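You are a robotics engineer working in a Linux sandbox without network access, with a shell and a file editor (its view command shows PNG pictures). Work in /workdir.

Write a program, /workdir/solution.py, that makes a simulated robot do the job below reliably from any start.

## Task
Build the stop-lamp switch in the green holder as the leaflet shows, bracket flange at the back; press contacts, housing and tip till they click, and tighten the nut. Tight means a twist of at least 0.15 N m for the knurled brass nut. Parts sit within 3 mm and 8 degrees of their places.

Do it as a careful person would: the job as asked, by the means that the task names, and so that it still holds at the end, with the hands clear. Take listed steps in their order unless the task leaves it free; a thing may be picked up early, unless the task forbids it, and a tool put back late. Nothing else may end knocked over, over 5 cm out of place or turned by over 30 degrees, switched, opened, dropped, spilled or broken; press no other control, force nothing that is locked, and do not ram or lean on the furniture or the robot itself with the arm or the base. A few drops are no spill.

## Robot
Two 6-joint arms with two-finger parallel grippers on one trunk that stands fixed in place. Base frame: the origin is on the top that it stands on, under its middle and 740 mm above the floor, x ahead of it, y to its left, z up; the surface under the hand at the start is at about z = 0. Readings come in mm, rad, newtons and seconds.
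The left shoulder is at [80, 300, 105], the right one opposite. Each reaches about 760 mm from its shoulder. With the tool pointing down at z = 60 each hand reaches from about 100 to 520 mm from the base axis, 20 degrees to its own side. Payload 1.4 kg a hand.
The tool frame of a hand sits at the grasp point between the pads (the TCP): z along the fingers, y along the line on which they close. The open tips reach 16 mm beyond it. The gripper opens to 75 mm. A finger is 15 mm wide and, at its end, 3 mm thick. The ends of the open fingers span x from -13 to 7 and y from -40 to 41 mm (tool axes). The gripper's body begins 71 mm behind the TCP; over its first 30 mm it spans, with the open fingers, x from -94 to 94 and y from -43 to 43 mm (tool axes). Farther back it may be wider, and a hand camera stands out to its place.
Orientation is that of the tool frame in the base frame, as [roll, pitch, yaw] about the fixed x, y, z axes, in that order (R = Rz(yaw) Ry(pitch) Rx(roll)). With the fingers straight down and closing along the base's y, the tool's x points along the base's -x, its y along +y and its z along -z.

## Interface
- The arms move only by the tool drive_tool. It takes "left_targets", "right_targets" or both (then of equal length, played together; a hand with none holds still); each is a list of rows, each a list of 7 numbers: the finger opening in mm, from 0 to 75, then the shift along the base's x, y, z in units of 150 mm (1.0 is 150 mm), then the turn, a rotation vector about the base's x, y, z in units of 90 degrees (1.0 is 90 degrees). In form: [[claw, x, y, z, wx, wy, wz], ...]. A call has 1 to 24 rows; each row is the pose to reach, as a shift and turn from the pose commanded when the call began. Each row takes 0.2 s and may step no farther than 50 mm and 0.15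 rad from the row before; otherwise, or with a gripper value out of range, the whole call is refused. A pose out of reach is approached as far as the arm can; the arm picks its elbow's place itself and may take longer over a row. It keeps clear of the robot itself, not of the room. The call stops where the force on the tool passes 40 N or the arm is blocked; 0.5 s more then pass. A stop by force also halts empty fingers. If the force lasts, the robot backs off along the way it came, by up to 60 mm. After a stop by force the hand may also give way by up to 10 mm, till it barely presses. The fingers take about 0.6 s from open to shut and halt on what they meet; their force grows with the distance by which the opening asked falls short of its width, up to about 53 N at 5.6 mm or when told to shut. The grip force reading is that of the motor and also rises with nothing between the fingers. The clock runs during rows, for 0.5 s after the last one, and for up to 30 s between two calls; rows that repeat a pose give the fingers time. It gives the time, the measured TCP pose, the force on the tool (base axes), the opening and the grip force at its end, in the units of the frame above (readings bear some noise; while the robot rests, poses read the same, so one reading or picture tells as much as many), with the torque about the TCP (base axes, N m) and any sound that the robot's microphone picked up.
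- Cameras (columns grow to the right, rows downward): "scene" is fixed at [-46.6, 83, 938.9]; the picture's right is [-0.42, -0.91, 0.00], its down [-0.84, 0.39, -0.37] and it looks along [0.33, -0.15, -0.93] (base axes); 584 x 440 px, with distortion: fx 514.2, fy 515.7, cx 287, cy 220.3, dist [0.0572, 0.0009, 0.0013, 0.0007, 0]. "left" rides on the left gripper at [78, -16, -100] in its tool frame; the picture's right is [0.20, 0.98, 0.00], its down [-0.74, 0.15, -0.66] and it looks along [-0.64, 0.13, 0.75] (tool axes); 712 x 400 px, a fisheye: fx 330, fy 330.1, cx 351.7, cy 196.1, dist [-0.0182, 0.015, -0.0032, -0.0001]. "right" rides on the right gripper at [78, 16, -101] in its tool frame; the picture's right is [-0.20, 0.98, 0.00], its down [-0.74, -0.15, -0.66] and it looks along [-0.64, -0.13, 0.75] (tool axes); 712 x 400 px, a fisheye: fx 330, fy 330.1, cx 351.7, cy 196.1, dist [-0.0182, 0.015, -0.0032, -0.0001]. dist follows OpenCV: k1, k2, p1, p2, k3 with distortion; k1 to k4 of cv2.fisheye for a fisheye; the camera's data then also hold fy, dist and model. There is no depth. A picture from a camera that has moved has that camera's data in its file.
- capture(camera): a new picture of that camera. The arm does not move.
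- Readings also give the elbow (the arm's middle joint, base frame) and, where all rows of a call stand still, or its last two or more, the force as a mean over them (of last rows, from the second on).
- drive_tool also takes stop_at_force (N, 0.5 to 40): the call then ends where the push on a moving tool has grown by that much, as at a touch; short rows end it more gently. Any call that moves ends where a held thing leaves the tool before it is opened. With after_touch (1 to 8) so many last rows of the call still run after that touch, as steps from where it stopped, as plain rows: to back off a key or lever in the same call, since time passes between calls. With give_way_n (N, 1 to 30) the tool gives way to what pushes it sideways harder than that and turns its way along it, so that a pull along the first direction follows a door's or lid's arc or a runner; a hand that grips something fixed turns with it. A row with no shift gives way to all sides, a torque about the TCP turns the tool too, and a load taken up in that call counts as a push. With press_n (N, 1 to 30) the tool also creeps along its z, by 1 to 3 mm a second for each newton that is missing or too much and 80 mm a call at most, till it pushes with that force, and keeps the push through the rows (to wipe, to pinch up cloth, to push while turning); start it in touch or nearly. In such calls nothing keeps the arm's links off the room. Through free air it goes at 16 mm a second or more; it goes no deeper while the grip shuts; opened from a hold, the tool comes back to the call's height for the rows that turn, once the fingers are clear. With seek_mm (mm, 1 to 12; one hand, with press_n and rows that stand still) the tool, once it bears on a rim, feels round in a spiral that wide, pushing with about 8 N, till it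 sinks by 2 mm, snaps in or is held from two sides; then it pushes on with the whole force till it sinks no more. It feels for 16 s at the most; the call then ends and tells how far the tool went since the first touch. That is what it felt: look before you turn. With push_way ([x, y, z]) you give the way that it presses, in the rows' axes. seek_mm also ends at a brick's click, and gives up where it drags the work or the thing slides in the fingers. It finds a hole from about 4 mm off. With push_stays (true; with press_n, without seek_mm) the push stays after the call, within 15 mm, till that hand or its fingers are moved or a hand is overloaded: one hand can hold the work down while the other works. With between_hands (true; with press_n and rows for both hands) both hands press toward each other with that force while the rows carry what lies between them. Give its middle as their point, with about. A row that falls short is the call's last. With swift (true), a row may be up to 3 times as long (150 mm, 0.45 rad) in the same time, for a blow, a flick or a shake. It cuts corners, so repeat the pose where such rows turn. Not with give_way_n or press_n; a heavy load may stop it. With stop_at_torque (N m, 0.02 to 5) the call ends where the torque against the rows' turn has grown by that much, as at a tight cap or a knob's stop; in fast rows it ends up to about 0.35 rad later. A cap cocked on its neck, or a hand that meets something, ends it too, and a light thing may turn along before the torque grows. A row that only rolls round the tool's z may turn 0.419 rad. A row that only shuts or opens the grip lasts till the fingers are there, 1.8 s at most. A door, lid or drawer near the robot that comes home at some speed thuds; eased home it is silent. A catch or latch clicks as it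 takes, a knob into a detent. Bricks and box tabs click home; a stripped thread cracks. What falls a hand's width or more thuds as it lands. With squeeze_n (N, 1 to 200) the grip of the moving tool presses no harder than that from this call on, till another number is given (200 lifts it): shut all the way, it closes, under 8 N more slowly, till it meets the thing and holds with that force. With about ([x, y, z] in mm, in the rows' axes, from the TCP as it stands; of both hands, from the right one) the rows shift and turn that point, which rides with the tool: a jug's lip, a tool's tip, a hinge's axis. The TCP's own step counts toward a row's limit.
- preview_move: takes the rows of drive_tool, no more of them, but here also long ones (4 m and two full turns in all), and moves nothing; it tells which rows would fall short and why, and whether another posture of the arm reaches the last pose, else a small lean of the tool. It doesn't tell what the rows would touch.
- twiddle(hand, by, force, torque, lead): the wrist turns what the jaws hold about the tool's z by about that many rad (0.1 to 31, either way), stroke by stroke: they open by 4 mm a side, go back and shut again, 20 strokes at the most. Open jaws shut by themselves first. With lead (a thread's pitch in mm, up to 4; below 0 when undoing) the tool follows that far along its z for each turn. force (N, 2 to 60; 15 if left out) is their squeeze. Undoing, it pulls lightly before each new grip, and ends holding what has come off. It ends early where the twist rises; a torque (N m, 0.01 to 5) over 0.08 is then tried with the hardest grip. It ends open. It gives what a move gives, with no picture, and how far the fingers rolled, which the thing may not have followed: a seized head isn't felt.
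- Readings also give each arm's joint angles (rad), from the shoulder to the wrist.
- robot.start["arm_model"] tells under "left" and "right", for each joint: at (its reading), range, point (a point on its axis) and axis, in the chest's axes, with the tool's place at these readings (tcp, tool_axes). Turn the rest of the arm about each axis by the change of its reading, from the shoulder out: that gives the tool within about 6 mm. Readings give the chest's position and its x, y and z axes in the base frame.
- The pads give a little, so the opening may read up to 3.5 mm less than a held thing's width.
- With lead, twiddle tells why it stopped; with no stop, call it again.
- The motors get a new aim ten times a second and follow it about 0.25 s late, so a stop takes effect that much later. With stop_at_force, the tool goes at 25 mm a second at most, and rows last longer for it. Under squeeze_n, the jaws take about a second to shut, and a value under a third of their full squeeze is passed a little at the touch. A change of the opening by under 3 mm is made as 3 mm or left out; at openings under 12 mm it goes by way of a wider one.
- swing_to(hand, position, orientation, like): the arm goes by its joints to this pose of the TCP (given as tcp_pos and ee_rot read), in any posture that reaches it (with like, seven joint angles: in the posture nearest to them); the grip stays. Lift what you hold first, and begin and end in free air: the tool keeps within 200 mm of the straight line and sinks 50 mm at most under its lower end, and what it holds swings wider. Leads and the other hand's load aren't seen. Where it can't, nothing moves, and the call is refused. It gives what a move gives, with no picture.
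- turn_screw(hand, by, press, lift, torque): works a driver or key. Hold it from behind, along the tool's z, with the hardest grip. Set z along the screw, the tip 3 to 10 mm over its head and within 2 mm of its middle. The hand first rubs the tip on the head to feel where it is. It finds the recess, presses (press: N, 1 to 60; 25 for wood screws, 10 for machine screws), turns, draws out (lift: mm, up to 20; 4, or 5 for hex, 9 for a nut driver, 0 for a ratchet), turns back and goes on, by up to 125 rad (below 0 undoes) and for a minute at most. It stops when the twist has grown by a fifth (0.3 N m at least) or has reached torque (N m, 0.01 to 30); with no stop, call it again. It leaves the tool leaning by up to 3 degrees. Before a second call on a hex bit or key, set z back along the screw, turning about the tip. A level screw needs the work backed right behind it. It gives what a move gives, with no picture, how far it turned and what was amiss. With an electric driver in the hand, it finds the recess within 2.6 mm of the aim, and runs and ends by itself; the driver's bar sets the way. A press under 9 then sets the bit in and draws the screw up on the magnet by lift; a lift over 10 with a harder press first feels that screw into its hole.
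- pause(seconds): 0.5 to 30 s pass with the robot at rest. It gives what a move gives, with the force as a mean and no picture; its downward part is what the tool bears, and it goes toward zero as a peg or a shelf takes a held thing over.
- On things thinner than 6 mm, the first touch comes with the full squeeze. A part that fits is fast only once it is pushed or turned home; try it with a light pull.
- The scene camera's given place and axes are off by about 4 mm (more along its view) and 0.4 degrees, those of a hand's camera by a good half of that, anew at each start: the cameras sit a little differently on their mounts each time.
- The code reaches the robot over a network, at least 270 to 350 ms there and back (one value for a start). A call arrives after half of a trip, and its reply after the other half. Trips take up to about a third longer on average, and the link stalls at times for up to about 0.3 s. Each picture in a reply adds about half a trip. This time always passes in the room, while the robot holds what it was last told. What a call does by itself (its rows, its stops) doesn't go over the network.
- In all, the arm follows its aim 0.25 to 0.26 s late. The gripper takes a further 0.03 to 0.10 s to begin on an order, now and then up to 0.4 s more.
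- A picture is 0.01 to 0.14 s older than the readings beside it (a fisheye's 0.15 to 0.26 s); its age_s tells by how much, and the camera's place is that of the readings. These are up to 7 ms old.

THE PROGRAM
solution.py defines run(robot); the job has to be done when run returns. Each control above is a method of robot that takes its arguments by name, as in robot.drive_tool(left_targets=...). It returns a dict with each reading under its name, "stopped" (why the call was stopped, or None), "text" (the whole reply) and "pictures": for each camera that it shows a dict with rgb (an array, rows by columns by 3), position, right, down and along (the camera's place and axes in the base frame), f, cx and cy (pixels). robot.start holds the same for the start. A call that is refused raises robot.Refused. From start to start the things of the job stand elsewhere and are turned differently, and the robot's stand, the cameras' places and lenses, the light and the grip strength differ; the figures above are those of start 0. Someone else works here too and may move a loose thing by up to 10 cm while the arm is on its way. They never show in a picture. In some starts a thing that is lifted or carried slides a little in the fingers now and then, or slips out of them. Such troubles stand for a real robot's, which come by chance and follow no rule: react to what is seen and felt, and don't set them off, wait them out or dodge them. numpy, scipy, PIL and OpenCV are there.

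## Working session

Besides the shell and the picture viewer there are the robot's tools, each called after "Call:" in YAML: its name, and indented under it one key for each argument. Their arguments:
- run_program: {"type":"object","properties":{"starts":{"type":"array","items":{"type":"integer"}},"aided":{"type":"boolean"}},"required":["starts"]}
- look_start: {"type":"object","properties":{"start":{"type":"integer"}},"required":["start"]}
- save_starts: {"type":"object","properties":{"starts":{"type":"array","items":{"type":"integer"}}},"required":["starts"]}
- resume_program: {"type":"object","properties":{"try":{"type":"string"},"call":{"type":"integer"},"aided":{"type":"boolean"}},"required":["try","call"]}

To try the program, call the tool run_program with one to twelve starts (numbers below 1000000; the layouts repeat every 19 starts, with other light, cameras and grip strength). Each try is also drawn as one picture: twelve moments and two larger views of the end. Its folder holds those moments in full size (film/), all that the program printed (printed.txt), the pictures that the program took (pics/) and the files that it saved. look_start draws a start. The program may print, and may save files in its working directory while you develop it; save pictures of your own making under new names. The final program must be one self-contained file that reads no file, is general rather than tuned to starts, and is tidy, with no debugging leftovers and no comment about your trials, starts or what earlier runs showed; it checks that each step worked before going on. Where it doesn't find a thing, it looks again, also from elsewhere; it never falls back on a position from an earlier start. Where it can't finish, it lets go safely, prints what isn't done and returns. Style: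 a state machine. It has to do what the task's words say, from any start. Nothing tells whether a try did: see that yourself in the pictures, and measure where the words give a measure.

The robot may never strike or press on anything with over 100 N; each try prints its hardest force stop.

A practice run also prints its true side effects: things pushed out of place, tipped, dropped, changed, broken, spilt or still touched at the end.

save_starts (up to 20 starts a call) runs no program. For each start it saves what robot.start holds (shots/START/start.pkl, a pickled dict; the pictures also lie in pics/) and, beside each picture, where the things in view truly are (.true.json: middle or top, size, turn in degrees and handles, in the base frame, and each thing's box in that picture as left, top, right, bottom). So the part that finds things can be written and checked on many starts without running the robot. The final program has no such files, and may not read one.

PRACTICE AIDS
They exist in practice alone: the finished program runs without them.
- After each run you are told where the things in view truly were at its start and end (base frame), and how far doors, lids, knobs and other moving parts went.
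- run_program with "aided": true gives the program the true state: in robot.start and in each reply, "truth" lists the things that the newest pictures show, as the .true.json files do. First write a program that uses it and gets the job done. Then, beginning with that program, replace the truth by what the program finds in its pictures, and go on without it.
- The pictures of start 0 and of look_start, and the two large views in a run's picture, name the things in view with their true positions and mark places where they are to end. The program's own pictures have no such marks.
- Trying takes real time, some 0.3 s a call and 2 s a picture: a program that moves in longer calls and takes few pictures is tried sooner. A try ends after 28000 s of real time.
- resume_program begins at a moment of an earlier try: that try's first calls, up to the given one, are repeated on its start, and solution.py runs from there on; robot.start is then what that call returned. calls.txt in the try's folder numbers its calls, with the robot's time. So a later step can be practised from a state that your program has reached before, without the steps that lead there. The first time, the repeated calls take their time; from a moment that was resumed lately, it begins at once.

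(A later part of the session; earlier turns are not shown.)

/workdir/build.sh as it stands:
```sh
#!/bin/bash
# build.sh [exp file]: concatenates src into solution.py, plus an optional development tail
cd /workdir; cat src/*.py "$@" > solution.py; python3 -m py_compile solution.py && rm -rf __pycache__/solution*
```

Call:
run_program:
  starts: [68,69,71,73,75,78,79,81,82]

```text
start 68: the program ran to its end; ended at 1463 s after 812 calls; force stops 0; side effects: none; picture: runs/037_start68/film.png
truly, at the start (base frame, mm): white terminal base middle [179.0, -35.0, 14.0], turned -57.0 degrees; steel spring middle [414.0, -33.0, 7.0], turned -129.0 degrees; yellow slider middle [177.0, 38.0, 8.0], turned 74.0 degrees; black plunger middle [376.0, 64.0, 20.0], turned -97.0 degrees; pedal bracket middle [118.0, -135.0, 2.0], turned -79.0 degrees; steel washer middle [263.0, -247.0, 18.0], turned -90.0 degrees; brass contact middle [263.0, 97.0, 20.0], turned -90.0 degrees; blue switch housing middle [346.0, -16.0, 26.0], turned 93.0 degrees; knurled brass nut middle [407.0, -72.0, 5.0], turned 40.0 degrees; red rubber tip middle [354.0, -215.0, 6.0], turned 30.0 degrees; fifth switch plunger middle [405.0, 286.0, 31.0], slid to 0.0 (shut 0.0, open 8.0); white door switch middle [402.0, 287.0, 8.0], turned -20.0 degrees; sixth switch plunger middle [406.0, 225.0, 31.0], slid to 0.0 (shut 0.0, open 8.0); third switch plunger middle [325.0, 286.0, 31.0], slid to 0.0 (shut 0.0, open 8.0); white door switch middle [402.0, 224.0, 8.0], turned 7.0 degrees; white door switch middle [322.0, 287.0, 8.0], turned -20.0 degrees
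truly, at the end (base frame, mm): white terminal base middle [318.0, -80.0, 25.0], turned -91.0 degrees; black plunger middle [318.0, -80.0, 69.0], turned -106.0 degrees; pedal bracket middle [319.0, -80.0, 51.0], turned -93.0 degrees; steel washer middle [318.0, -80.0, 63.0], turned -96.0 degrees; blue switch housing middle [318.0, -80.0, 51.0], turned 89.0 degrees; knurled brass nut middle [318.0, -80.0, 69.0], turned -133.0 degrees; red rubber tip middle [318.0, -80.0, 88.0], turned -61.0 degrees; first switch plunger middle [246.0, 289.0, 31.0], slid to 0.0 (shut 0.0, open 8.0); white door switch middle [242.0, 289.0, 8.0], turned 13.0 degrees; third switch plunger middle [325.0, 286.0, 31.0], slid to 0.0 (shut 0.0, open 8.0); white door switch middle [322.0, 287.0, 8.0], turned -20.0 degrees; second switch plunger middle [246.0, 224.0, 31.0], slid to 0.0 (shut 0.0, open 8.0); white door switch middle [242.0, 224.0, 8.0], turned 1.0 degrees; fourth switch plunger middle [326.0, 224.0, 31.0], slid to 0.0 (shut 0.0, open 8.0); fifth switch plunger middle [405.0, 286.0, 31.0], slid to 0.0 (shut 0.0, open 8.0); white door switch middle [322.0, 224.0, 8.0], turned -4.0 degrees
truly, parts that move: fifth switch plunger slides from 0 (shut) to 8 (open) mm: 0 at the start, 0 to 0 on the way, 0 at the end; sixth switch plunger slides from 0 (shut) to 8 (open) mm: 0 at the start, 0 to 0 on the way, 0 at the end; third switch plunger slides from 0 (shut) to 8 (open) mm: 0 at the start, 0 to 0 on the way, 0 at the end; first switch plunger slides from 0 (shut) to 8 (open) mm: 0 at the start, 0 to 0 on the way, 0 at the end; second switch plunger slides from 0 (shut) to 8 (open) mm: 0 at the start, 0 to 0 on the way, 0 at the end; fourth switch plunger slides from 0 (shut) to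 8 (open) mm: 0 at the start, 0 to 0 on the way, 0 at the end
bracket: stopped in row 4 (right hand): the held thing left the tool; the commanded pose is now the measured one
nut: tightened with 0.20 N m
The switch is built.

start 69: the program ran to its end; ended at 1218 s after 620 calls; force stops 0; side effects: none; picture: runs/037_start69/film.png
truly, at the start (base frame, mm): white terminal base middle [412.0, -338.0, 14.0], turned -111.0 degrees; steel spring middle [354.0, -29.0, 7.0], turned 130.0 degrees; yellow slider middle [321.0, -331.0, 8.0], turned 30.0 degrees; black plunger middle [231.0, 70.0, 20.0], turned 156.0 degrees; pedal bracket middle [187.0, -355.0, 2.0], turned 166.0 degrees; steel washer middle [266.0, -323.0, 6.0], turned -100.0 degrees; blue switch housing middle [200.0, -88.0, 26.0], turned 157.0 degrees; knurled brass nut middle [368.0, -225.0, 5.0], turned 160.0 degrees; red rubber tip middle [324.0, -67.0, 6.0], turned -127.0 degrees; fifth switch plunger middle [405.0, 186.0, 31.0], slid to 0.0 (shut 0.0, open 8.0); white door switch middle [402.0, 187.0, 8.0], turned -20.0 degrees; leaflet middle [557.0, 330.0, 133.0], turned -90.0 degrees; third switch plunger middle [325.0, 186.0, 31.0], slid to 0.0 (shut 0.0, open 8.0); white door switch middle [322.0, 187.0, 8.0], turned -20.0 degrees; leaflet middle [560.0, -181.0, 133.0], turned -94.0 degrees; sixth switch plunger middle [406.0, 125.0, 31.0], slid to 0.0 (shut 0.0, open 8.0)
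truly, at the end (base frame, mm): white terminal base middle [318.0, -180.0, 25.0], turned 90.0 degrees; steel spring middle [126.0, -18.0, 7.0], turned -135.0 degrees; yellow slider middle [321.0, -331.0, 8.0], turned 30.0 degrees; black plunger middle [231.0, 70.0, 20.0], turned 156.0 degrees; pedal bracket middle [187.0, -355.0, 2.0], turned 166.0 degrees; steel washer middle [266.0, -323.0, 6.0], turned -100.0 degrees; brass contact middle [318.0, -171.0, 29.0], turned 88.0 degrees; brass contact middle [318.0, -189.0, 29.0], turned 87.0 degrees; blue switch housing middle [200.0, -88.0, 26.0], turned 157.0 degrees; knurled brass nut middle [368.0, -225.0, 5.0], turned 160.0 degrees; red rubber tip middle [324.0, -67.0, 6.0], turned -127.0 degrees; first switch plunger middle [246.0, 189.0, 31.0], slid to 0.0 (shut 0.0, open 8.0); white door switch middle [242.0, 189.0, 8.0], turned 13.0 degrees; third switch plunger middle [325.0, 186.0, 31.0], slid to 0.0 (shut 0.0, open 8.0); white door switch middle [322.0, 187.0, 8.0], turned -20.0 degrees; fifth switch plunger middle [405.0, 186.0, 31.0], slid to 0.0 (shut 0.0, open 8.0)
truly, parts that move: fifth switch plunger slides from 0 (shut) to 8 (open) mm: 0 at the start, 0 to 0 on the way, 0 at the end; third switch plunger slides from 0 (shut) to 8 (open) mm: 0 at the start, 0 to 0 on the way, 0 at the end; sixth switch plunger slides from 0 (shut) to 8 (open) mm: 0 at the start, 0 to 0 on the way, 0 at the end; first switch plunger slides from 0 (shut) to 8 (open) mm: 0 at the start, 0 to 0 on the way, 0 at the end; second switch plunger slides from 0 (shut) to 8 (open) mm: 0 at the start, 0 to 0 on the way, 0 at the end; fourth switch plunger slides from 0 (shut) to 8 (open) mm: 0 at the start, 0 to 0 on the way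, 0 at the end
spring: it jams at the entry
spring: it jams at the entry
Not done: spring, slider, plunger, housing, bracket, washer, nut, tip

start 71: the program ran to its end; ended at 1477 s after 898 calls; force stops 0; side effects: none; picture: runs/037_start71/film.png
truly, at the start (base frame, mm): white terminal base middle [196.0, -19.0, 14.0], turned -27.0 degrees; steel spring middle [311.0, -238.0, 7.0], turned -58.0 degrees; yellow slider middle [368.0, -140.0, 8.0], turned -44.0 degrees; black plunger middle [222.0, -242.0, 20.0], turned 126.0 degrees; pedal bracket middle [266.0, -135.0, 4.0], turned 51.0 degrees; steel washer middle [270.0, -228.0, 6.0], turned -96.0 degrees; brass contact middle [263.0, 97.0, 20.0], turned -90.0 degrees; blue switch housing middle [365.0, -252.0, 26.0], turned 124.0 degrees; knurled brass nut middle [386.0, 9.0, 5.0], turned 6.0 degrees; red rubber tip middle [332.0, -170.0, 6.0], turned 63.0 degrees; fifth switch plunger middle [405.0, 286.0, 31.0], slid to 0.0 (shut 0.0, open 8.0); white door switch middle [402.0, 287.0, 8.0], turned -20.0 degrees; sixth switch plunger middle [406.0, 225.0, 31.0], slid to 0.0 (shut 0.0, open 8.0); third switch plunger middle [325.0, 286.0, 31.0], slid to 0.0 (shut 0.0, open 8.0); white door switch middle [402.0, 224.0, 8.0], turned 7.0 degrees; white door switch middle [322.0, 287.0, 8.0], turned -20.0 degrees
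truly, at the end (base frame, mm): white terminal base middle [318.0, -80.0, 25.0], turned -90.0 degrees; black plunger middle [318.0, -80.0, 69.0], turned 101.0 degrees; pedal bracket middle [319.0, -80.0, 51.0], turned -91.0 degrees; steel washer middle [318.0, -80.0, 63.0], turned 77.0 degrees; blue switch housing middle [318.0, -80.0, 51.0], turned -91.0 degrees; knurled brass nut middle [318.0, -80.0, 69.0], turned -67.0 degrees; red rubber tip middle [318.0, -80.0, 88.0], turned -13.0 degrees; first switch plunger middle [246.0, 289.0, 31.0], slid to 0.0 (shut 0.0, open 8.0); white door switch middle [242.0, 289.0, 8.0], turned 13.0 degrees; third switch plunger middle [325.0, 286.0, 31.0], slid to 0.0 (shut 0.0, open 8.0); white door switch middle [322.0, 287.0, 8.0], turned -20.0 degrees; second switch plunger middle [246.0, 224.0, 31.0], slid to 0.0 (shut 0.0, open 8.0); white door switch middle [242.0, 224.0, 8.0], turned 1.0 degrees; fourth switch plunger middle [326.0, 224.0, 31.0], slid to 0.0 (shut 0.0, open 8.0); white door switch middle [322.0, 224.0, 8.0], turned -4.0 degrees; fifth switch plunger middle [405.0, 286.0, 31.0], slid to 0.0 (shut 0.0, open 8.0)
truly, parts that move: fifth switch plunger slides from 0 (shut) to 8 (open) mm: 0 at the start, 0 to 0 on the way, 0 at the end; sixth switch plunger slides from 0 (shut) to 8 (open) mm: 0 at the start, 0 to 0 on the way, 0 at the end; third switch plunger slides from 0 (shut) to 8 (open) mm: 0 at the start, 0 to 0 on the way, 0 at the end; first switch plunger slides from 0 (shut) to 8 (open) mm: 0 at the start, 0 to 0 on the way, 0 at the end; second switch plunger slides from 0 (shut) to 8 (open) mm: 0 at the start, 0 to 0 on the way, 0 at the end; fourth switch plunger slides from 0 (shut) to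 8 (open) mm: 0 at the start, 0 to 0 on the way, 0 at the end
spring: it jams at the entry
spring: it jams at the entry
nut: tightened with 0.20 N m
The switch is built.

start 73: the program ran to its end; ended at 1343 s after 815 calls; force stops 0; side effects: none; picture: runs/037_start73/film.png
truly, at the start (base frame, mm): white terminal base middle [215.0, -68.0, 14.0], turned -143.0 degrees; steel spring middle [375.0, -129.0, 7.0], turned -10.0 degrees; yellow slider middle [367.0, 161.0, 8.0], turned -39.0 degrees; black plunger middle [182.0, -196.0, 20.0], turned 174.0 degrees; pedal bracket middle [156.0, -122.0, 2.0], turned 18.0 degrees; steel washer middle [263.0, -247.0, 18.0], turned -90.0 degrees; brass contact middle [263.0, 97.0, 20.0], turned -90.0 degrees; brass contact middle [263.0, 59.0, 20.0], turned -90.0 degrees; blue switch housing middle [360.0, -338.0, 26.0], turned -64.0 degrees; knurled brass nut middle [333.0, -165.0, 5.0], turned -83.0 degrees; red rubber tip middle [346.0, -231.0, 6.0], turned -48.0 degrees; fifth switch plunger middle [405.0, 286.0, 31.0], slid to 0.0 (shut 0.0, open 8.0); white door switch middle [402.0, 287.0, 8.0], turned -20.0 degrees; sixth switch plunger middle [406.0, 225.0, 31.0], slid to 0.0 (shut 0.0, open 8.0); third switch plunger middle [325.0, 286.0, 31.0], slid to 0.0 (shut 0.0, open 8.0); white door switch middle [402.0, 224.0, 8.0], turned 7.0 degrees
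truly, at the end (base frame, mm): white terminal base middle [318.0, -80.0, 25.0], turned -91.0 degrees; black plunger middle [318.0, -80.0, 69.0], turned 104.0 degrees; pedal bracket middle [320.0, -80.0, 51.0], turned -95.0 degrees; steel washer middle [318.0, -80.0, 63.0], turned -28.0 degrees; blue switch housing middle [318.0, -80.0, 51.0], turned -91.0 degrees; knurled brass nut middle [318.0, -80.0, 69.0], turned -137.0 degrees; red rubber tip middle [318.0, -80.0, 88.0], turned -119.0 degrees; first switch plunger middle [246.0, 289.0, 31.0], slid to 0.0 (shut 0.0, open 8.0); white door switch middle [242.0, 289.0, 8.0], turned 13.0 degrees; third switch plunger middle [325.0, 286.0, 31.0], slid to 0.0 (shut 0.0, open 8.0); white door switch middle [322.0, 287.0, 8.0], turned -20.0 degrees; second switch plunger middle [246.0, 224.0, 31.0], slid to 0.0 (shut 0.0, open 8.0); white door switch middle [242.0, 224.0, 8.0], turned 1.0 degrees; fourth switch plunger middle [326.0, 224.0, 31.0], slid to 0.0 (shut 0.0, open 8.0); white door switch middle [322.0, 224.0, 8.0], turned -4.0 degrees; fifth switch plunger middle [405.0, 286.0, 31.0], slid to 0.0 (shut 0.0, open 8.0)
truly, parts that move: fifth switch plunger slides from 0 (shut) to 8 (open) mm: 0 at the start, 0 to 0 on the way, 0 at the end; sixth switch plunger slides from 0 (shut) to 8 (open) mm: 0 at the start, 0 to 0 on the way, 0 at the end; third switch plunger slides from 0 (shut) to 8 (open) mm: 0 at the start, 0 to 0 on the way, 0 at the end; first switch plunger slides from 0 (shut) to 8 (open) mm: 0 at the start, 0 to 0 on the way, 0 at the end; second switch plunger slides from 0 (shut) to 8 (open) mm: 0 at the start, 0 to 0 on the way, 0 at the end; fourth switch plunger slides from 0 (shut)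 to 8 (open) mm: 0 at the start, 0 to 0 on the way, 0 at the end
slider: it isn't where it was
nut: tightened with 0.21 N m
The switch is built.

start 75: the program ran to its end; ended at 1512 s after 938 calls; force stops 0; side effects: none; picture: runs/037_start75/film.png
truly, at the start (base frame, mm): white terminal base middle [181.0, 17.0, 14.0], turned 120.0 degrees; steel spring middle [328.0, 25.0, 7.0], turned -5.0 degrees; yellow slider middle [215.0, -53.0, 8.0], turned 30.0 degrees; black plunger middle [420.0, -226.0, 20.0], turned 122.0 degrees; pedal bracket middle [100.0, -88.0, 2.0], turned 9.0 degrees; steel washer middle [263.0, -247.0, 18.0], turned -90.0 degrees; brass contact middle [263.0, 97.0, 20.0], turned -90.0 degrees; blue switch housing middle [337.0, -345.0, 26.0], turned 56.0 degrees; knurled brass nut middle [358.0, -218.0, 5.0], turned 10.0 degrees; red rubber tip middle [343.0, 73.0, 6.0], turned -78.0 degrees; fifth switch plunger middle [405.0, 286.0, 31.0], slid to 0.0 (shut 0.0, open 8.0); white door switch middle [402.0, 287.0, 8.0], turned -20.0 degrees; sixth switch plunger middle [406.0, 225.0, 31.0], slid to 0.0 (shut 0.0, open 8.0); third switch plunger middle [325.0, 286.0, 31.0], slid to 0.0 (shut 0.0, open 8.0); white door switch middle [402.0, 224.0, 8.0], turned 7.0 degrees; white door switch middle [322.0, 287.0, 8.0], turned -20.0 degrees
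truly, at the end (base frame, mm): white terminal base middle [318.0, -80.0, 25.0], turned 89.0 degrees; black plunger middle [318.0, -80.0, 69.0], turned 162.0 degrees; pedal bracket middle [320.0, -80.0, 51.0], turned -95.0 degrees; steel washer middle [318.0, -80.0, 63.0], turned -91.0 degrees; blue switch housing middle [318.0, -80.0, 51.0], turned 89.0 degrees; knurled brass nut middle [318.0, -80.0, 69.0], turned 138.0 degrees; red rubber tip middle [318.0, -80.0, 88.0], turned -93.0 degrees; first switch plunger middle [246.0, 289.0, 31.0], slid to 0.0 (shut 0.0, open 8.0); white door switch middle [242.0, 289.0, 8.0], turned 13.0 degrees; third switch plunger middle [325.0, 286.0, 31.0], slid to 0.0 (shut 0.0, open 8.0); white door switch middle [322.0, 287.0, 8.0], turned -20.0 degrees; second switch plunger middle [246.0, 224.0, 31.0], slid to 0.0 (shut 0.0, open 8.0); white door switch middle [242.0, 224.0, 8.0], turned 1.0 degrees; fourth switch plunger middle [326.0, 224.0, 31.0], slid to 0.0 (shut 0.0, open 8.0); white door switch middle [322.0, 224.0, 8.0], turned -4.0 degrees; fifth switch plunger middle [405.0, 286.0, 31.0], slid to 0.0 (shut 0.0, open 8.0)
truly, parts that move: fifth switch plunger slides from 0 (shut) to 8 (open) mm: 0 at the start, 0 to 0 on the way, 0 at the end; sixth switch plunger slides from 0 (shut) to 8 (open) mm: 0 at the start, 0 to 0 on the way, 0 at the end; third switch plunger slides from 0 (shut) to 8 (open) mm: 0 at the start, 0 to 0 on the way, 0 at the end; first switch plunger slides from 0 (shut) to 8 (open) mm: 0 at the start, 0 to 0 on the way, 0 at the end; second switch plunger slides from 0 (shut) to 8 (open) mm: 0 at the start, 0 to 0 on the way, 0 at the end; fourth switch plunger slides from 0 (shut) to 8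 (open) mm: 0 at the start, 0 to 0 on the way, 0 at the end
spring: it jams at the entry
nut: tightened with 0.20 N m
The switch is built.

start 78: the program ran to its end; ended at 1586 s after 881 calls; force stops 0; side effects: none; picture: runs/037_start78/film.png
truly, at the start (base frame, mm): white terminal base middle [392.0, -111.0, 14.0], turned 80.0 degrees; steel spring middle [425.0, 156.0, 7.0], turned 83.0 degrees; yellow slider middle [355.0, -7.0, 8.0], turned -172.0 degrees; black plunger middle [351.0, 110.0, 20.0], turned -56.0 degrees; pedal bracket middle [211.0, -85.0, 2.0], turned 139.0 degrees; steel washer middle [267.0, -226.0, 6.0], turned -91.0 degrees; brass contact middle [263.0, 97.0, 20.0], turned -90.0 degrees; blue switch housing middle [260.0, -80.0, 26.0], turned 94.0 degrees; knurled brass nut middle [333.0, -313.0, 5.0], turned 168.0 degrees; red rubber tip middle [154.0, -129.0, 6.0], turned -37.0 degrees; fifth switch plunger middle [405.0, 286.0, 31.0], slid to 0.0 (shut 0.0, open 8.0); white door switch middle [402.0, 287.0, 8.0], turned -20.0 degrees; sixth switch plunger middle [406.0, 225.0, 31.0], slid to 0.0 (shut 0.0, open 8.0); third switch plunger middle [325.0, 286.0, 31.0], slid to 0.0 (shut 0.0, open 8.0); white door switch middle [402.0, 224.0, 8.0], turned 7.0 degrees; white door switch middle [322.0, 287.0, 8.0], turned -20.0 degrees
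truly, at the end (base frame, mm): white terminal base middle [318.0, -80.0, 25.0], turned 90.0 degrees; black plunger middle [318.0, -80.0, 69.0], turned -77.0 degrees; pedal bracket middle [320.0, -80.0, 51.0], turned -94.0 degrees; steel washer middle [318.0, -80.0, 63.0], turned -107.0 degrees; blue switch housing middle [318.0, -80.0, 51.0], turned 90.0 degrees; knurled brass nut middle [318.0, -80.0, 69.0], turned 101.0 degrees; red rubber tip middle [318.0, -80.0, 88.0], turned 159.0 degrees; first switch plunger middle [246.0, 289.0, 31.0], slid to 0.0 (shut 0.0, open 8.0); white door switch middle [242.0, 289.0, 8.0], turned 13.0 degrees; third switch plunger middle [325.0, 286.0, 31.0], slid to 0.0 (shut 0.0, open 8.0); white door switch middle [322.0, 287.0, 8.0], turned -20.0 degrees; second switch plunger middle [246.0, 224.0, 31.0], slid to 0.0 (shut 0.0, open 8.0); white door switch middle [242.0, 224.0, 8.0], turned 1.0 degrees; fourth switch plunger middle [326.0, 224.0, 31.0], slid to 0.0 (shut 0.0, open 8.0); white door switch middle [322.0, 224.0, 8.0], turned -4.0 degrees; fifth switch plunger middle [405.0, 286.0, 31.0], slid to 0.0 (shut 0.0, open 8.0)
truly, parts that move: fifth switch plunger slides from 0 (shut) to 8 (open) mm: 0 at the start, 0 to 0 on the way, 0 at the end; sixth switch plunger slides from 0 (shut) to 8 (open) mm: 0 at the start, 0 to 0 on the way, 0 at the end; third switch plunger slides from 0 (shut) to 8 (open) mm: 0 at the start, 0 to 0 on the way, 0 at the end; first switch plunger slides from 0 (shut) to 8 (open) mm: 0 at the start, 0 to 0 on the way, 0 at the end; second switch plunger slides from 0 (shut) to 8 (open) mm: 0 at the start, 0 to 0 on the way, 0 at the end; fourth switch plunger slides from 0 (shut) to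 8 (open) mm: 0 at the start, 0 to 0 on the way, 0 at the end
spring: it jams at the entry
slider: it isn't where it was
nut: tightened with 0.21 N m
The switch is built.

start 79: the program ran to its end; ended at 1712 s after 1006 calls; force stops 0; side effects: none; picture: runs/037_start79/film.png
truly, at the start (base frame, mm): white terminal base middle [186.0, -186.0, 14.0], turned -16.0 degrees; steel spring middle [255.0, -49.0, 7.0], turned -43.0 degrees; yellow slider middle [213.0, 143.0, 8.0], turned 58.0 degrees; black plunger middle [409.0, -145.0, 20.0], turned -74.0 degrees; pedal bracket middle [321.0, 13.0, 2.0], turned -171.0 degrees; steel washer middle [261.0, -227.0, 6.0], turned -88.0 degrees; brass contact middle [263.0, 97.0, 20.0], turned -90.0 degrees; brass contact middle [263.0, 59.0, 20.0], turned -90.0 degrees; blue switch housing middle [390.0, 104.0, 26.0], turned -85.0 degrees; knurled brass nut middle [314.0, -338.0, 5.0], turned 99.0 degrees; red rubber tip middle [334.0, 101.0, 6.0], turned 12.0 degrees; fifth switch plunger middle [405.0, 286.0, 31.0], slid to 0.0 (shut 0.0, open 8.0); white door switch middle [402.0, 287.0, 8.0], turned -20.0 degrees; sixth switch plunger middle [406.0, 225.0, 31.0], slid to 0.0 (shut 0.0, open 8.0); third switch plunger middle [325.0, 286.0, 31.0], slid to 0.0 (shut 0.0, open 8.0); white door switch middle [402.0, 224.0, 8.0], turned 7.0 degrees
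truly, at the end (base frame, mm): white terminal base middle [318.0, -80.0, 25.0], turned 90.0 degrees; black plunger middle [318.0, -80.0, 69.0], turned -106.0 degrees; pedal bracket middle [320.0, -80.0, 51.0], turned -94.0 degrees; steel washer middle [318.0, -80.0, 63.0], turned 111.0 degrees; blue switch housing middle [318.0, -80.0, 51.0], turned -90.0 degrees; knurled brass nut middle [318.0, -80.0, 69.0], turned 41.0 degrees; red rubber tip middle [318.0, -80.0, 88.0], turned 147.0 degrees; white door switch middle [242.0, 289.0, 8.0], turned 13.0 degrees; third switch plunger middle [325.0, 286.0, 31.0], slid to 0.0 (shut 0.0, open 8.0); white door switch middle [322.0, 287.0, 8.0], turned -20.0 degrees; second switch plunger middle [246.0, 224.0, 31.0], slid to 0.0 (shut 0.0, open 8.0); white door switch middle [242.0, 224.0, 8.0], turned 1.0 degrees; fourth switch plunger middle [326.0, 224.0, 31.0], slid to 0.0 (shut 0.0, open 8.0); white door switch middle [322.0, 224.0, 8.0], turned -4.0 degrees; fifth switch plunger middle [405.0, 286.0, 31.0], slid to 0.0 (shut 0.0, open 8.0); white door switch middle [402.0, 287.0, 8.0], turned -20.0 degrees
truly, parts that move: fifth switch plunger slides from 0 (shut) to 8 (open) mm: 0 at the start, 0 to 0 on the way, 0 at the end; sixth switch plunger slides from 0 (shut) to 8 (open) mm: 0 at the start, 0 to 0 on the way, 0 at the end; third switch plunger slides from 0 (shut) to 8 (open) mm: 0 at the start, 0 to 0 on the way, 0 at the end; first switch plunger slides from 0 (shut) to 8 (open) mm: 0 at the start, 0 to 0 on the way, 0 at the end; second switch plunger slides from 0 (shut) to 8 (open) mm: 0 at the start, 0 to 0 on the way, 0 at the end; fourth switch plunger slides from 0 (shut) to 8 (open) mm: 0 at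 the start, 0 to 0 on the way, 0 at the end
spring: it jams at the entry
spring: it jams at the entry
spring: it jams at the entry
nut: tightened with 0.23 N m
The switch is built.

start 81: the program ran to its end; ended at 1309 s after 745 calls; force stops 0; side effects: none; picture: runs/037_start81/film.png
truly, at the start (base frame, mm): white terminal base middle [337.0, -140.0, 14.0], turned 148.0 degrees; steel spring middle [325.0, 17.0, 7.0], turned -159.0 degrees; yellow slider middle [308.0, -311.0, 8.0], turned 25.0 degrees; black plunger middle [331.0, -229.0, 20.0], turned -83.0 degrees; pedal bracket middle [240.0, -131.0, 2.0], turned -159.0 degrees; steel washer middle [261.0, -213.0, 6.0], turned -82.0 degrees; blue switch housing middle [192.0, 2.0, 26.0], turned 12.0 degrees; knurled brass nut middle [378.0, -209.0, 5.0], turned -85.0 degrees; red rubber tip middle [385.0, -381.0, 6.0], turned -154.0 degrees; fifth switch plunger middle [405.0, 286.0, 31.0], slid to 0.0 (shut 0.0, open 8.0); white door switch middle [402.0, 287.0, 8.0], turned -20.0 degrees; sixth switch plunger middle [406.0, 225.0, 31.0], slid to 0.0 (shut 0.0, open 8.0); third switch plunger middle [325.0, 286.0, 31.0], slid to 0.0 (shut 0.0, open 8.0); white door switch middle [402.0, 224.0, 8.0], turned 7.0 degrees; white door switch middle [322.0, 287.0, 8.0], turned -20.0 degrees; fourth switch plunger middle [326.0, 224.0, 31.0], slid to 0.0 (shut 0.0, open 8.0)
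truly, at the end (base frame, mm): white terminal base middle [318.0, -80.0, 25.0], turned -91.0 degrees; black plunger middle [318.0, -80.0, 69.0], turned 164.0 degrees; pedal bracket middle [320.0, -80.0, 51.0], turned -93.0 degrees; steel washer middle [318.0, -80.0, 63.0], turned -65.0 degrees; blue switch housing middle [318.0, -80.0, 51.0], turned 89.0 degrees; knurled brass nut middle [318.0, -80.0, 69.0], turned 57.0 degrees; red rubber tip middle [318.0, -80.0, 88.0], turned 102.0 degrees; white door switch middle [242.0, 289.0, 8.0], turned 13.0 degrees; third switch plunger middle [325.0, 286.0, 31.0], slid to 0.0 (shut 0.0, open 8.0); white door switch middle [322.0, 287.0, 8.0], turned -20.0 degrees; white door switch middle [242.0, 224.0, 8.0], turned 1.0 degrees; white door switch middle [322.0, 224.0, 8.0], turned -4.0 degrees; white door switch middle [402.0, 287.0, 8.0], turned -20.0 degrees; white door switch middle [402.0, 224.0, 8.0], turned 7.0 degrees; leaflet middle [557.0, 430.0, 133.0], turned -90.0 degrees; leaflet middle [559.0, -71.0, 133.0], turned -106.0 degrees
truly, parts that move: fifth switch plunger slides from 0 (shut) to 8 (open) mm: 0 at the start, 0 to 0 on the way, 0 at the end; sixth switch plunger slides from 0 (shut) to 8 (open) mm: 0 at the start, 0 to 0 on the way, 0 at the end; third switch plunger slides from 0 (shut) to 8 (open) mm: 0 at the start, 0 to 0 on the way, 0 at the end; fourth switch plunger slides from 0 (shut) to 8 (open) mm: 0 at the start, 0 to 0 on the way, 0 at the end; first switch plunger slides from 0 (shut) to 8 (open) mm: 0 at the start, 0 to 0 on the way, 0 at the end; second switch plunger slides from 0 (shut) to 8 (open) mm: 0 at the start, 0 to 0 on the way, 0 at the end
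nut: tightened with 0.21 N m
The switch is built.

start 82: the program ran to its end; ended at 1578 s after 865 calls; force stops 0; side effects: none; picture: runs/037_start82/film.png
truly, at the start (base frame, mm): white terminal base middle [345.0, 119.0, 14.0], turned -23.0 degrees; steel spring middle [279.0, 172.0, 7.0], turned 12.0 degrees; yellow slider middle [76.0, 24.0, 8.0], turned -22.0 degrees; black plunger middle [173.0, -118.0, 20.0], turned -170.0 degrees; pedal bracket middle [96.0, -122.0, 2.0], turned 20.0 degrees; steel washer middle [213.0, -247.0, 18.0], turned -90.0 degrees; blue switch housing middle [323.0, -260.0, 26.0], turned 56.0 degrees; knurled brass nut middle [278.0, -139.0, 5.0], turned -159.0 degrees; red rubber tip middle [267.0, -296.0, 6.0], turned 91.0 degrees; fifth switch plunger middle [355.0, 286.0, 31.0], slid to 0.0 (shut 0.0, open 8.0); white door switch middle [352.0, 287.0, 8.0], turned -20.0 degrees; sixth switch plunger middle [356.0, 225.0, 31.0], slid to 0.0 (shut 0.0, open 8.0); white door switch middle [352.0, 224.0, 8.0], turned 7.0 degrees; leaflet middle [513.0, -189.0, 133.0], turned -94.0 degrees; third switch plunger middle [275.0, 286.0, 31.0], slid to 0.0 (shut 0.0, open 8.0); white door switch middle [272.0, 287.0, 8.0], turned -20.0 degrees
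truly, at the end (base frame, mm): white terminal base middle [268.0, -80.0, 25.0], turned -91.0 degrees; black plunger middle [267.0, -80.0, 69.0], turned 11.0 degrees; pedal bracket middle [269.0, -80.0, 51.0], turned -95.0 degrees; steel washer middle [267.0, -80.0, 63.0], turned -111.0 degrees; blue switch housing middle [268.0, -80.0, 51.0], turned 89.0 degrees; knurled brass nut middle [268.0, -80.0, 69.0], turned -170.0 degrees; red rubber tip middle [267.0, -80.0, 88.0], turned -14.0 degrees; third switch plunger middle [275.0, 286.0, 31.0], slid to 0.0 (shut 0.0, open 8.0); white door switch middle [272.0, 287.0, 8.0], turned -20.0 degrees; fifth switch plunger middle [355.0, 286.0, 31.0], slid to 0.0 (shut 0.0, open 8.0); white door switch middle [352.0, 287.0, 8.0], turned -20.0 degrees; fourth switch plunger middle [276.0, 224.0, 31.0], slid to 0.0 (shut 0.0, open 8.0); white door switch middle [272.0, 224.0, 8.0], turned -4.0 degrees; second switch plunger middle [196.0, 224.0, 31.0], slid to 0.0 (shut 0.0, open 8.0); white door switch middle [192.0, 224.0, 8.0], turned 1.0 degrees; sixth switch plunger middle [356.0, 225.0, 31.0], slid to 0.0 (shut 0.0, open 8.0)
truly, parts that move: fifth switch plunger slides from 0 (shut) to 8 (open) mm: 0 at the start, 0 to 0 on the way, 0 at the end; sixth switch plunger slides from 0 (shut) to 8 (open) mm: 0 at the start, 0 to 0 on the way, 0 at the end; third switch plunger slides from 0 (shut) to 8 (open) mm: 0 at the start, 0 to 0 on the way, 0 at the end; fourth switch plunger slides from 0 (shut) to 8 (open) mm: 0 at the start, 0 to 0 on the way, 0 at the end; second switch plunger slides from 0 (shut) to 8 (open) mm: 0 at the start, 0 to 0 on the way, 0 at the end; first switch plunger slides from 0 (shut) to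 8 (open) mm: 0 at the start, 0 to 0 on the way, 0 at the end
washer: it jams at the entry
nut: tightened with 0.22 N m
The switch is built.
```

```bash
cd /workdir; ls runs/037_start69; ls runs/037_start69/pics | wc -l; head -5 runs/037_start69/calls.txt | cut -c1-250; cat exp/devtail.py | head -120
```

```text
calls.txt
film
film.png
pics
printed.txt
solution.py
328
1 2.5 s drive_tool
2 2.8 s capture
3 6.6 s drive_tool
4 6.9 s capture
5 8.4 s capture


# ---- development tail (not part of the final program)
import pickle, os, sys, time, io, traceback
np.set_printoptions(precision=2, suppress=True, linewidth=200)
_log = None
class Dev: moves = []; calls = 0; n = 0; state = ""; job = None; stop = None; ck = 0; snaps = True; truth = None
def note(*a):
    global _log
    if _log is None: _log = open(Dev.logname if hasattr(Dev, "logname") else "log.txt", "a")
    if Dev.moves: m, Dev.moves = Dev.moves, []; note("moves", " ".join(m))
    _log.write(f"[{Dev.calls}] " + " ".join(str(x) for x in a) + "\n"); _log.flush()
def moved(place, part, force):
    Dev.moves.append("%.0f:%.1f,%.1f,%.1f" % (place[2, 3], *(part[:3, 3] - place[:3, 3])) + ("(%.0fN)" % force[2] if abs(force[2]) > 3 else ""))
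def show(g): return "(" + " ".join("%.1f" % v for v in g[:3]) + " | " + " ".join("%.1f" % v for v in g[3:] / DEG) + ")"
def show_pose(bench, p):
    q = inverse(bench.holder) @ p
    return "<%.1f %.1f %.1f t%.0f y%.0f>" % (*q[:3, 3], np.arccos(np.clip(q[2, 2], -1, 1)) / DEG, heading(q[:3, 0]) / DEG)
def show_hold(bench, h):
    t = h.tool
    return "{%s %s c%.1f lean%.0f cl%.0f w%.0f o%.0f d%.1f tip%s}" % (h.arm.side, show_pose(bench, h.place), h.cost, np.arccos(min(1, -t[2, 2])) / DEG, heading(t[:3, 1]) / DEG, h.grip.width, h.opening, h.drop, carry(h.grip.pose, TIP * Z).round(1))
def overlay(view, things, centre, half, size=300, others=()):
    sc = size / (2 * half); c = view.project(centre); x0, y0 = c - half
    M = np.array([[sc, 0, -x0 * sc], [0, sc, -y0 * sc]])
    o = cv2.warpAffine(view.rgb[..., ::-1], M, (size, size), flags=cv2.INTER_CUBIC); raw = o.copy()
    for s, t in things:
        p, _ = view.seen_edges(s, t, others)
        for u in view.project(carry(t, p)) @ M[:, :2].T + M[:, 2]: cv2.circle(o, (int(u[0] * 8), int(u[1] * 8)), 7, (0, 0, 255), -1, cv2.LINE_AA, 3)
    return np.vstack([raw, o])
def view_data(v):
    return dict(rgb=v.rgb, f=v.focal[0], fy=v.focal[1], cx=v.middle[0], cy=v.middle[1], dist=v.dist, model="fisheye" if v.fisheye else "x",
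                position=v.pose[:3, 3], right=v.pose[:3, 0], down=v.pose[:3, 1], along=v.pose[:3, 2])
def snap(job, views, things):
    if not Dev.snaps: return
    os.makedirs("snap", exist_ok=True); shape, place = things[0]
    c = carry(place, np.vstack(shape.corners)); mid = (c.min(0) + c.max(0)) / 2; r = max(14, 0.75 * norm(np.ptp(c, axis=0)))
    others = [t for t in job.bench.near(mid, 90) if t[0] is not shape or norm(t[1][:3, 3] - place[:3, 3]) > 8]
    name = "snap/%04d_%s_%s" % (Dev.calls, job.step.name.replace(" ", ""), Dev.state)
    cv2.imwrite(name + ".jpg", np.hstack([overlay(v, things, mid, r * v.scale_at(mid), others=others) for v in views]), [1, 90])
    dump(dict(views=views, things=dict(job.bench.things), part=things[0], held=dict(job.bench.held)), name + ".pkl")
def _registry():
    g = globals(); reg = {}
    for k, v in list(g.items()):
        if isinstance(v, Shape) or (isinstance(v, type) and v.__module__ == Shape.__module__): reg[k] = v
    for k, K in KINDS.items():
        reg["kind " + k] = K; reg.setdefault("shape " + k, K.shape)
    for s in STEPS: reg["step " + s.name] = s
    return reg
class _P(pickle.Pickler):
    def __init__(s, f, arms=True): super().__init__(f); s.ids = {id(v): k for k, v in reversed(_registry().items())}; s.arms = arms
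    def persistent_id(s, o):
        if isinstance(o, Proxy): return "robot"
        if isinstance(o, Arm) and not s.arms: return "none"
        if isinstance(o, View): return ("view", view_data(o), {k: v for k, v in o.__dict__.items() if k not in ("tints", "rgb", "blind")})
        return s.ids.get(id(o))
class _U(pickle.Unpickler):
    def persistent_load(s, k):
        if k == "robot": return s.robot
        if k == "none": return None
        if isinstance(k, tuple):
            v = View(k[1]); v.__dict__.update(k[2]); return v
        return s.reg[k]
def dump(o, path, arms=False):
    with open(path, "wb") as f: _P(f, arms).dump(o)
def load(path, robot=None):
    u = _U(open(path, "rb")); u.robot = robot; u.reg = _registry(); return u.load()
def trace(arm, batch):
    with open("trace.pkl", "ab") as f: pickle.dump(dict(call=Dev.calls, side=arm.side, state=Dev.state, before=arm.command, batch=np.array(batch), read=arm.read, way=arm.way, reply={k: v for k, v in arm.reply.items() if k != "pictures"}), f)
def _setstate(s, d):
    for k, v in (d[1] if isinstance(d, tuple) else d).items(): setattr(s, k, v)
Hold.__setstate__ = _setstate; Site.tips_to = None
class Done(BaseException): pass
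def checkpoint(job, state):
    Dev.state = state.__name__; Dev.job = job
    name = job.todo[0].name.replace(" ", "") if job.todo else "end"
    if Dev.state in ("find", "insert", "recover", "give_up", "park", "survey", "put_down", "tighten", "audit", "let_fall"): note("==", Dev.state, name, "t=%.0f cpu=%.0f mem=%.0f" % (job.bench.right.reply["t"], time.process_time(), __import__("resource").getrusage(0).ru_maxrss / 1024))
    if Dev.snaps and Dev.state not in ("run_down", "tick_off", "next_part", "release"):
        os.makedirs("ck", exist_ok=True)
        dump(dict(job=job, state=Dev.state, calls=Dev.calls), "ck/%04d_%s_%s.pkl" % (Dev.calls, name, Dev.state), True)
    if Dev.stop and Dev.stop(name, Dev.state): raise Done()
class Proxy:
    def __init__(s, robot): s.r, s.start, s.Refused = robot, robot.start, robot.Refused
    def __getattr__(s, k):
        f = getattr(s.r, k)
        def call(**kw):
            Dev.calls += 1
            r = f(**kw)
            if r.get("truth"): Dev.truth = r["truth"]
            if r.get("stopped"): note("STOPPED", k, r["stopped"])
            extra = {a: b for a, b in r.items() if not a.startswith(("left_", "right_", "chest", "right joints", "left joints")) and a not in ("t", "text", "pictures", "stopped", "truth", "taken", "stops so far", "head pan, tilt")}
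            if extra: note("EXTRA", k, extra)
            return r
        return call
def run(robot):
    cfg = {}; os.makedirs("ck", exist_ok=True)
    exec(open("/workdir/exp/cfg.py").read(), globals(), cfg)
    Dev.stop = cfg.get("stop"); p = Proxy(robot)
    try:
        if "arm_model" not in robot.start or robot.start["t"] > 0:
            d = load(cfg["resume"], p); job = d["job"]; Dev.calls = d["calls"]
            if "hook" in cfg: cfg["hook"](job)
            for a in (job.bench.right, job.bench.left): a.__dict__.setdefault("sounds", "")
            job.run(getattr(job, cfg.get("state") or d["state"]))
        else:
            job = Job(p)
            if "patch" in cfg: cfg["patch"](job)
            job.run()
    except Done: pass
    except Exception:
        note(traceback.format_exc()); print(traceback.format_exc()[-900:])
```

View /workdir/runs/037_start69/film.png

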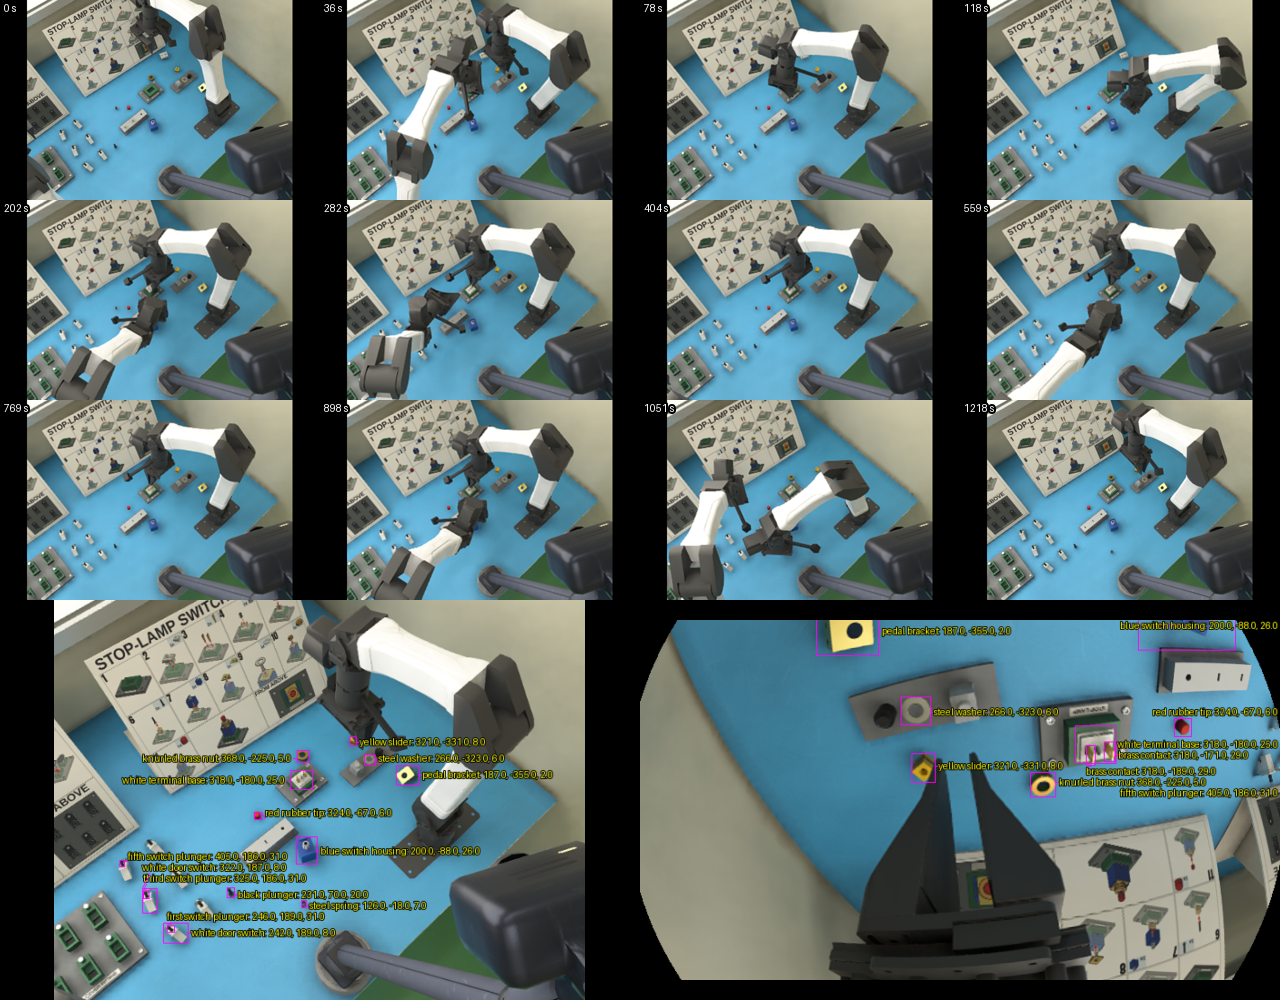

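```bash
cd /workdir && cp solution.py bak/final_13.py && cat > exp/cfg.py <<'EOF'
_seen = []
def stop(name, state):
    if name == "spring" and state == "recover": _seen.append(1)
    return name == "slider" or len(_seen) > 1
EOF
./build.sh exp/devtail.py; sed -n 1,140p src/c_models.py | grep -n "def spring_shape" -A12; grep -n "def base_shape" -A22 src/c_models.py; sed -n 160,268p src/c_models.py
```

```text
92:def spring_shape():
93-    return Shape(0.8).cone(8.2, 8.2, 0.2, 13.7, "dark")
94-
95-
96-def slider_shape():
97-    shape = Shape(1).box(15, 15, 0, 15.9, "yellow")
98-    return shape.marks().ring(7.1, 15.9).ring(10.7, 0).rim(15, 15, 5.5).rim(15, 15, 8.9)
99-
100-
101-def plunger_shape():
102-    shape = Shape(1).cone(4.4, 4.4, 0, 6.5, "dark", rims=(0,)).cone(10.8, 10.8, 6.5, 8.2, "dark")
103-    return shape.cone(5.5, 5.5, 8.2, 39.5, "dark", rims=()).cone(5.5, 3.6, 39.5, 41, "dark", rims=(1,))
104-
76:def base_shape():
77-    shape = Shape(1.2).box(14, 25.9, 0, 12, "white", rims=(0,)).box(28.1, 34, 12, 14, "white")
78-    shape.box(24.2, 30.1, 14, 18.2, "white", rims=(1,)).cone(5.3, 5.3, 18.2, 26, "white", rims=(0,))
79-    shape.cone(5.3, 3, 26, 28, "white", rims=())
80-    return shape.rim(9.4, 4.5, 18.2, (0, 9)).rim(9.4, 4.5, 18.2, (0, -9))
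81-
82-
83-def contact_shape():
84-    side = [(4.9, 28), (4.9, 16.2), (3.05, 16.2), (3.05, 0)]
85-    shape = Shape(0.8).sheet(side + [(-x, z) for x, z in side[::-1]] + side[:1], 1)
86-    shape.sheet([(1.5 * np.cos(a), 23.7 + 1.5 * np.sin(a)) for a in np.linspace(0, 2 * np.pi, 11)], 1)
87-    for half, low, high in ((4.9, 16.2, 28), (3.05, 0, 16.2)):
88-        shape.solid(list(itertools.product((-half, half), (-0.5, 0.5), (low, high))), "yellow")
89-    return shape
90-
91-
92-def spring_shape():
93-    return Shape(0.8).cone(8.2, 8.2, 0.2, 13.7, "dark")
94-
95-
96-def slider_shape():
97-    shape = Shape(1).box(15, 15, 0, 15.9, "yellow")
98-    return shape.marks().ring(7.1, 15.9).ring(10.7, 0).rim(15, 15, 5.5).rim(15, 15, 8.9)
    outline = carry(tool, FINGER_OUTLINE)
    heights = outline @ up - (outline @ up).min()
    middle = outline[heights < thickness].mean(axis=0)
    return shifted(tool, point - middle + up * (heights[heights < thickness].mean() + 0.1 - thickness / 2))


class Kind:
    """A kind of thing: its shape, colour and symmetry, how it can lie and how it can be held.

    A pinch is a closing axis, the width along it and the points, best first, to close on.
    A thin thing has a direction and its thickness in that direction.
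    Doubles are the turns that only small marks on the thing give away.
    """

    def __init__(self, shape, tint, fold, centre, pinches=(), flips=False, thin=None, doubles=()):
        self.shape, self.tint, self.fold, self.flips = shape, tint, fold, flips
        self.centre = np.array(centre, float)
        self.corners = np.vstack(shape.corners)
        self.size = 2 * np.linalg.norm(self.corners - self.centre, axis=1).max()
        rests = [rest for rest in self.find_rests() if self.steadiness(rest) > 0.09]
        self.upright, self.rests = rests[0], sorted(rests, key=lambda rest: self.steadiness(rest) < 0.12)
        self.doubles = [pose(self.centre) @ spun(axis, angle * DEG) @ pose(-self.centre) for axis, angle in doubles]
        pitches = np.arange(-24, 24) * 7.5 * DEG
        self.grips = [Grip(pinch(axis, point, pitch, depth), width, 0.4 * rank + cost + 2 * (axis is Z))
                      for axis, width, points in pinches for rank, point in enumerate(points)
                      for depth, cost in ((4.5, 0), (2.5, 0.4), (0.9, 1.5)) for pitch in pitches]
        if thin is None:
            self.grips = [grip for grip in self.grips if self.between(grip.pose, shape.skin(1.5)).max(initial=0) > 3.3]
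            for grip in self.grips if fold == 0 else ():
                bite = 0.5 * len(self.between(grip.pose, np.arange(0.25, shape.high[2], 0.5)[:, None] * Z))
                grip.cost += 1.8 * max(0, abs(grip.pose[2, 0]) - 0.5) * max(0, 8 - bite)
        else:
            across, thickness = thin
            self.grips += [Grip(skim(axis, point, pitch, up, thickness), width, 1.4 + 0.4 * rank)
                           for axis, width, points in pinches for rank, point in enumerate(points)
                           for up in (across, -across) for pitch in pitches
                           if pinch(axis, point, pitch, 0)[:3, 2] @ up < (-0.85 if thickness < 3 else -0.6)]

    @staticmethod
    def between(tool, points):
        """For those of some points that lie between the fingers, how far they are from the tips."""
        x, _, z = carry(inverse(tool), points).T
        return TIP - z[(z < TIP) & (x < 6) & (x > TIP_BACK + z - TIP)]

    def variants(self, place):
        """The poses that are the same as this one to the eye."""
        if self.fold == 0 and abs(place[2, 2]) < 0.9:
            level = place[:3, :3].T @ np.cross(Z, place[:3, 2])
            return [place @ spun(Z, heading(level)) @ twin for twin in self.twins(2)]
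        return [place @ twin for twin in self.twins(24)]

    def twins(self, steps=1):
        """The turns that leave the thing looking the same; a round one has as many as asked."""
        count = self.fold or steps
        turns = [spun(Z, 2 * np.pi * index / count) for index in range(count)]
        over = pose(self.centre) @ spun(X, np.pi) @ pose(-self.centre)
        return turns + [over @ t for t in turns] * self.flips

    def find_rests(self):
        """Poses on the plane z = 0 that the thing keeps, the most upright first."""
        hull = ConvexHull(self.corners).equations
        depths = -(hull[:, :3] @ self.centre + hull[:, 3])
        downs = []
        for plane, depth in sorted(zip(hull, depths), key=lambda pair: pair[0][2]):
            foot = self.centre + depth * plane[:3]
            stable = (hull[:, :3] @ foot + hull[:, 3]).max() < 0.01
            alike = [twin[:3, :3] @ plane[:3] for twin in self.twins(64)]
            if stable and all(angle_between(a, b) > 9 * DEG for a in alike for b, _ in downs):
                downs.append((plane[:3], depth))
        rests = []
        for down, depth in downs:
            rotation = turn_onto(down, -Z) if down[2] < 0.999 else turn(X * np.pi)
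            rests.append(pose(depth * Z - rotation @ self.centre, rotation))
        return rests

    def steadiness(self, rest):
        """The tilt that a resting thing takes without falling over; a round one may roll."""
        corners = carry(rest, self.corners)
        feet = corners[corners[:, 2] < 0.25][:, :2]
        if self.fold == 0 and abs(rest[2, 2]) < 0.5:
            return np.ptp(feet, axis=0).max() / self.size
        margin = cv2.pointPolygonTest(cv2.convexHull(np.float32(feet)), (0.0, 0.0), True)
        return margin / carry(rest, self.centre)[2]

    def tilts(self, rest):
        """Poses, standing on an edge, from which the thing falls back into a rest."""
        corners, height = carry(rest, self.corners), carry(rest, self.centre)[2]
        feet, across = corners[corners[:, 2] < 0.25], heading(rest[:3, np.abs(rest[2, :3]).argmin()])
        poses = []
        for way in (turn(Z * (across + quarter * np.pi / 2)) @ X for quarter in range(4)):
            most = min(50 * DEG, np.arctan2((feet @ way).max(), height) - 13 * DEG)
            for angle in [16 * DEG] * int(most > 25 * DEG) + [most] * int(most > 8 * DEG):
                tilted = spun(np.cross(Z, way), angle) @ rest
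                poses.append(shifted(tilted, -carry(tilted, self.corners)[:, 2].min() * Z))
        return poses

    def play(self, place, tilt):
        """How far a resting thing may be tilted and turned from a pose; a sheet stands only in a slot."""
        if self.shape.sheets and place[2, 2] > 0.9:
            return [min(tilt, 0.01)] * 2 + [0.01]
        return [tilt, tilt, 0.15 if self.fold else 0.002 + 0.13 * norm(place[:2, 2])]

    def yaws(self, rest):
        """The turns about the vertical that make a rest look different."""
        period = 2 * np.pi
        if abs(rest[2, 2]) > 0.99:
            period = period / self.fold if self.fold else 0.1
        elif self.flips:
            period = np.pi
```

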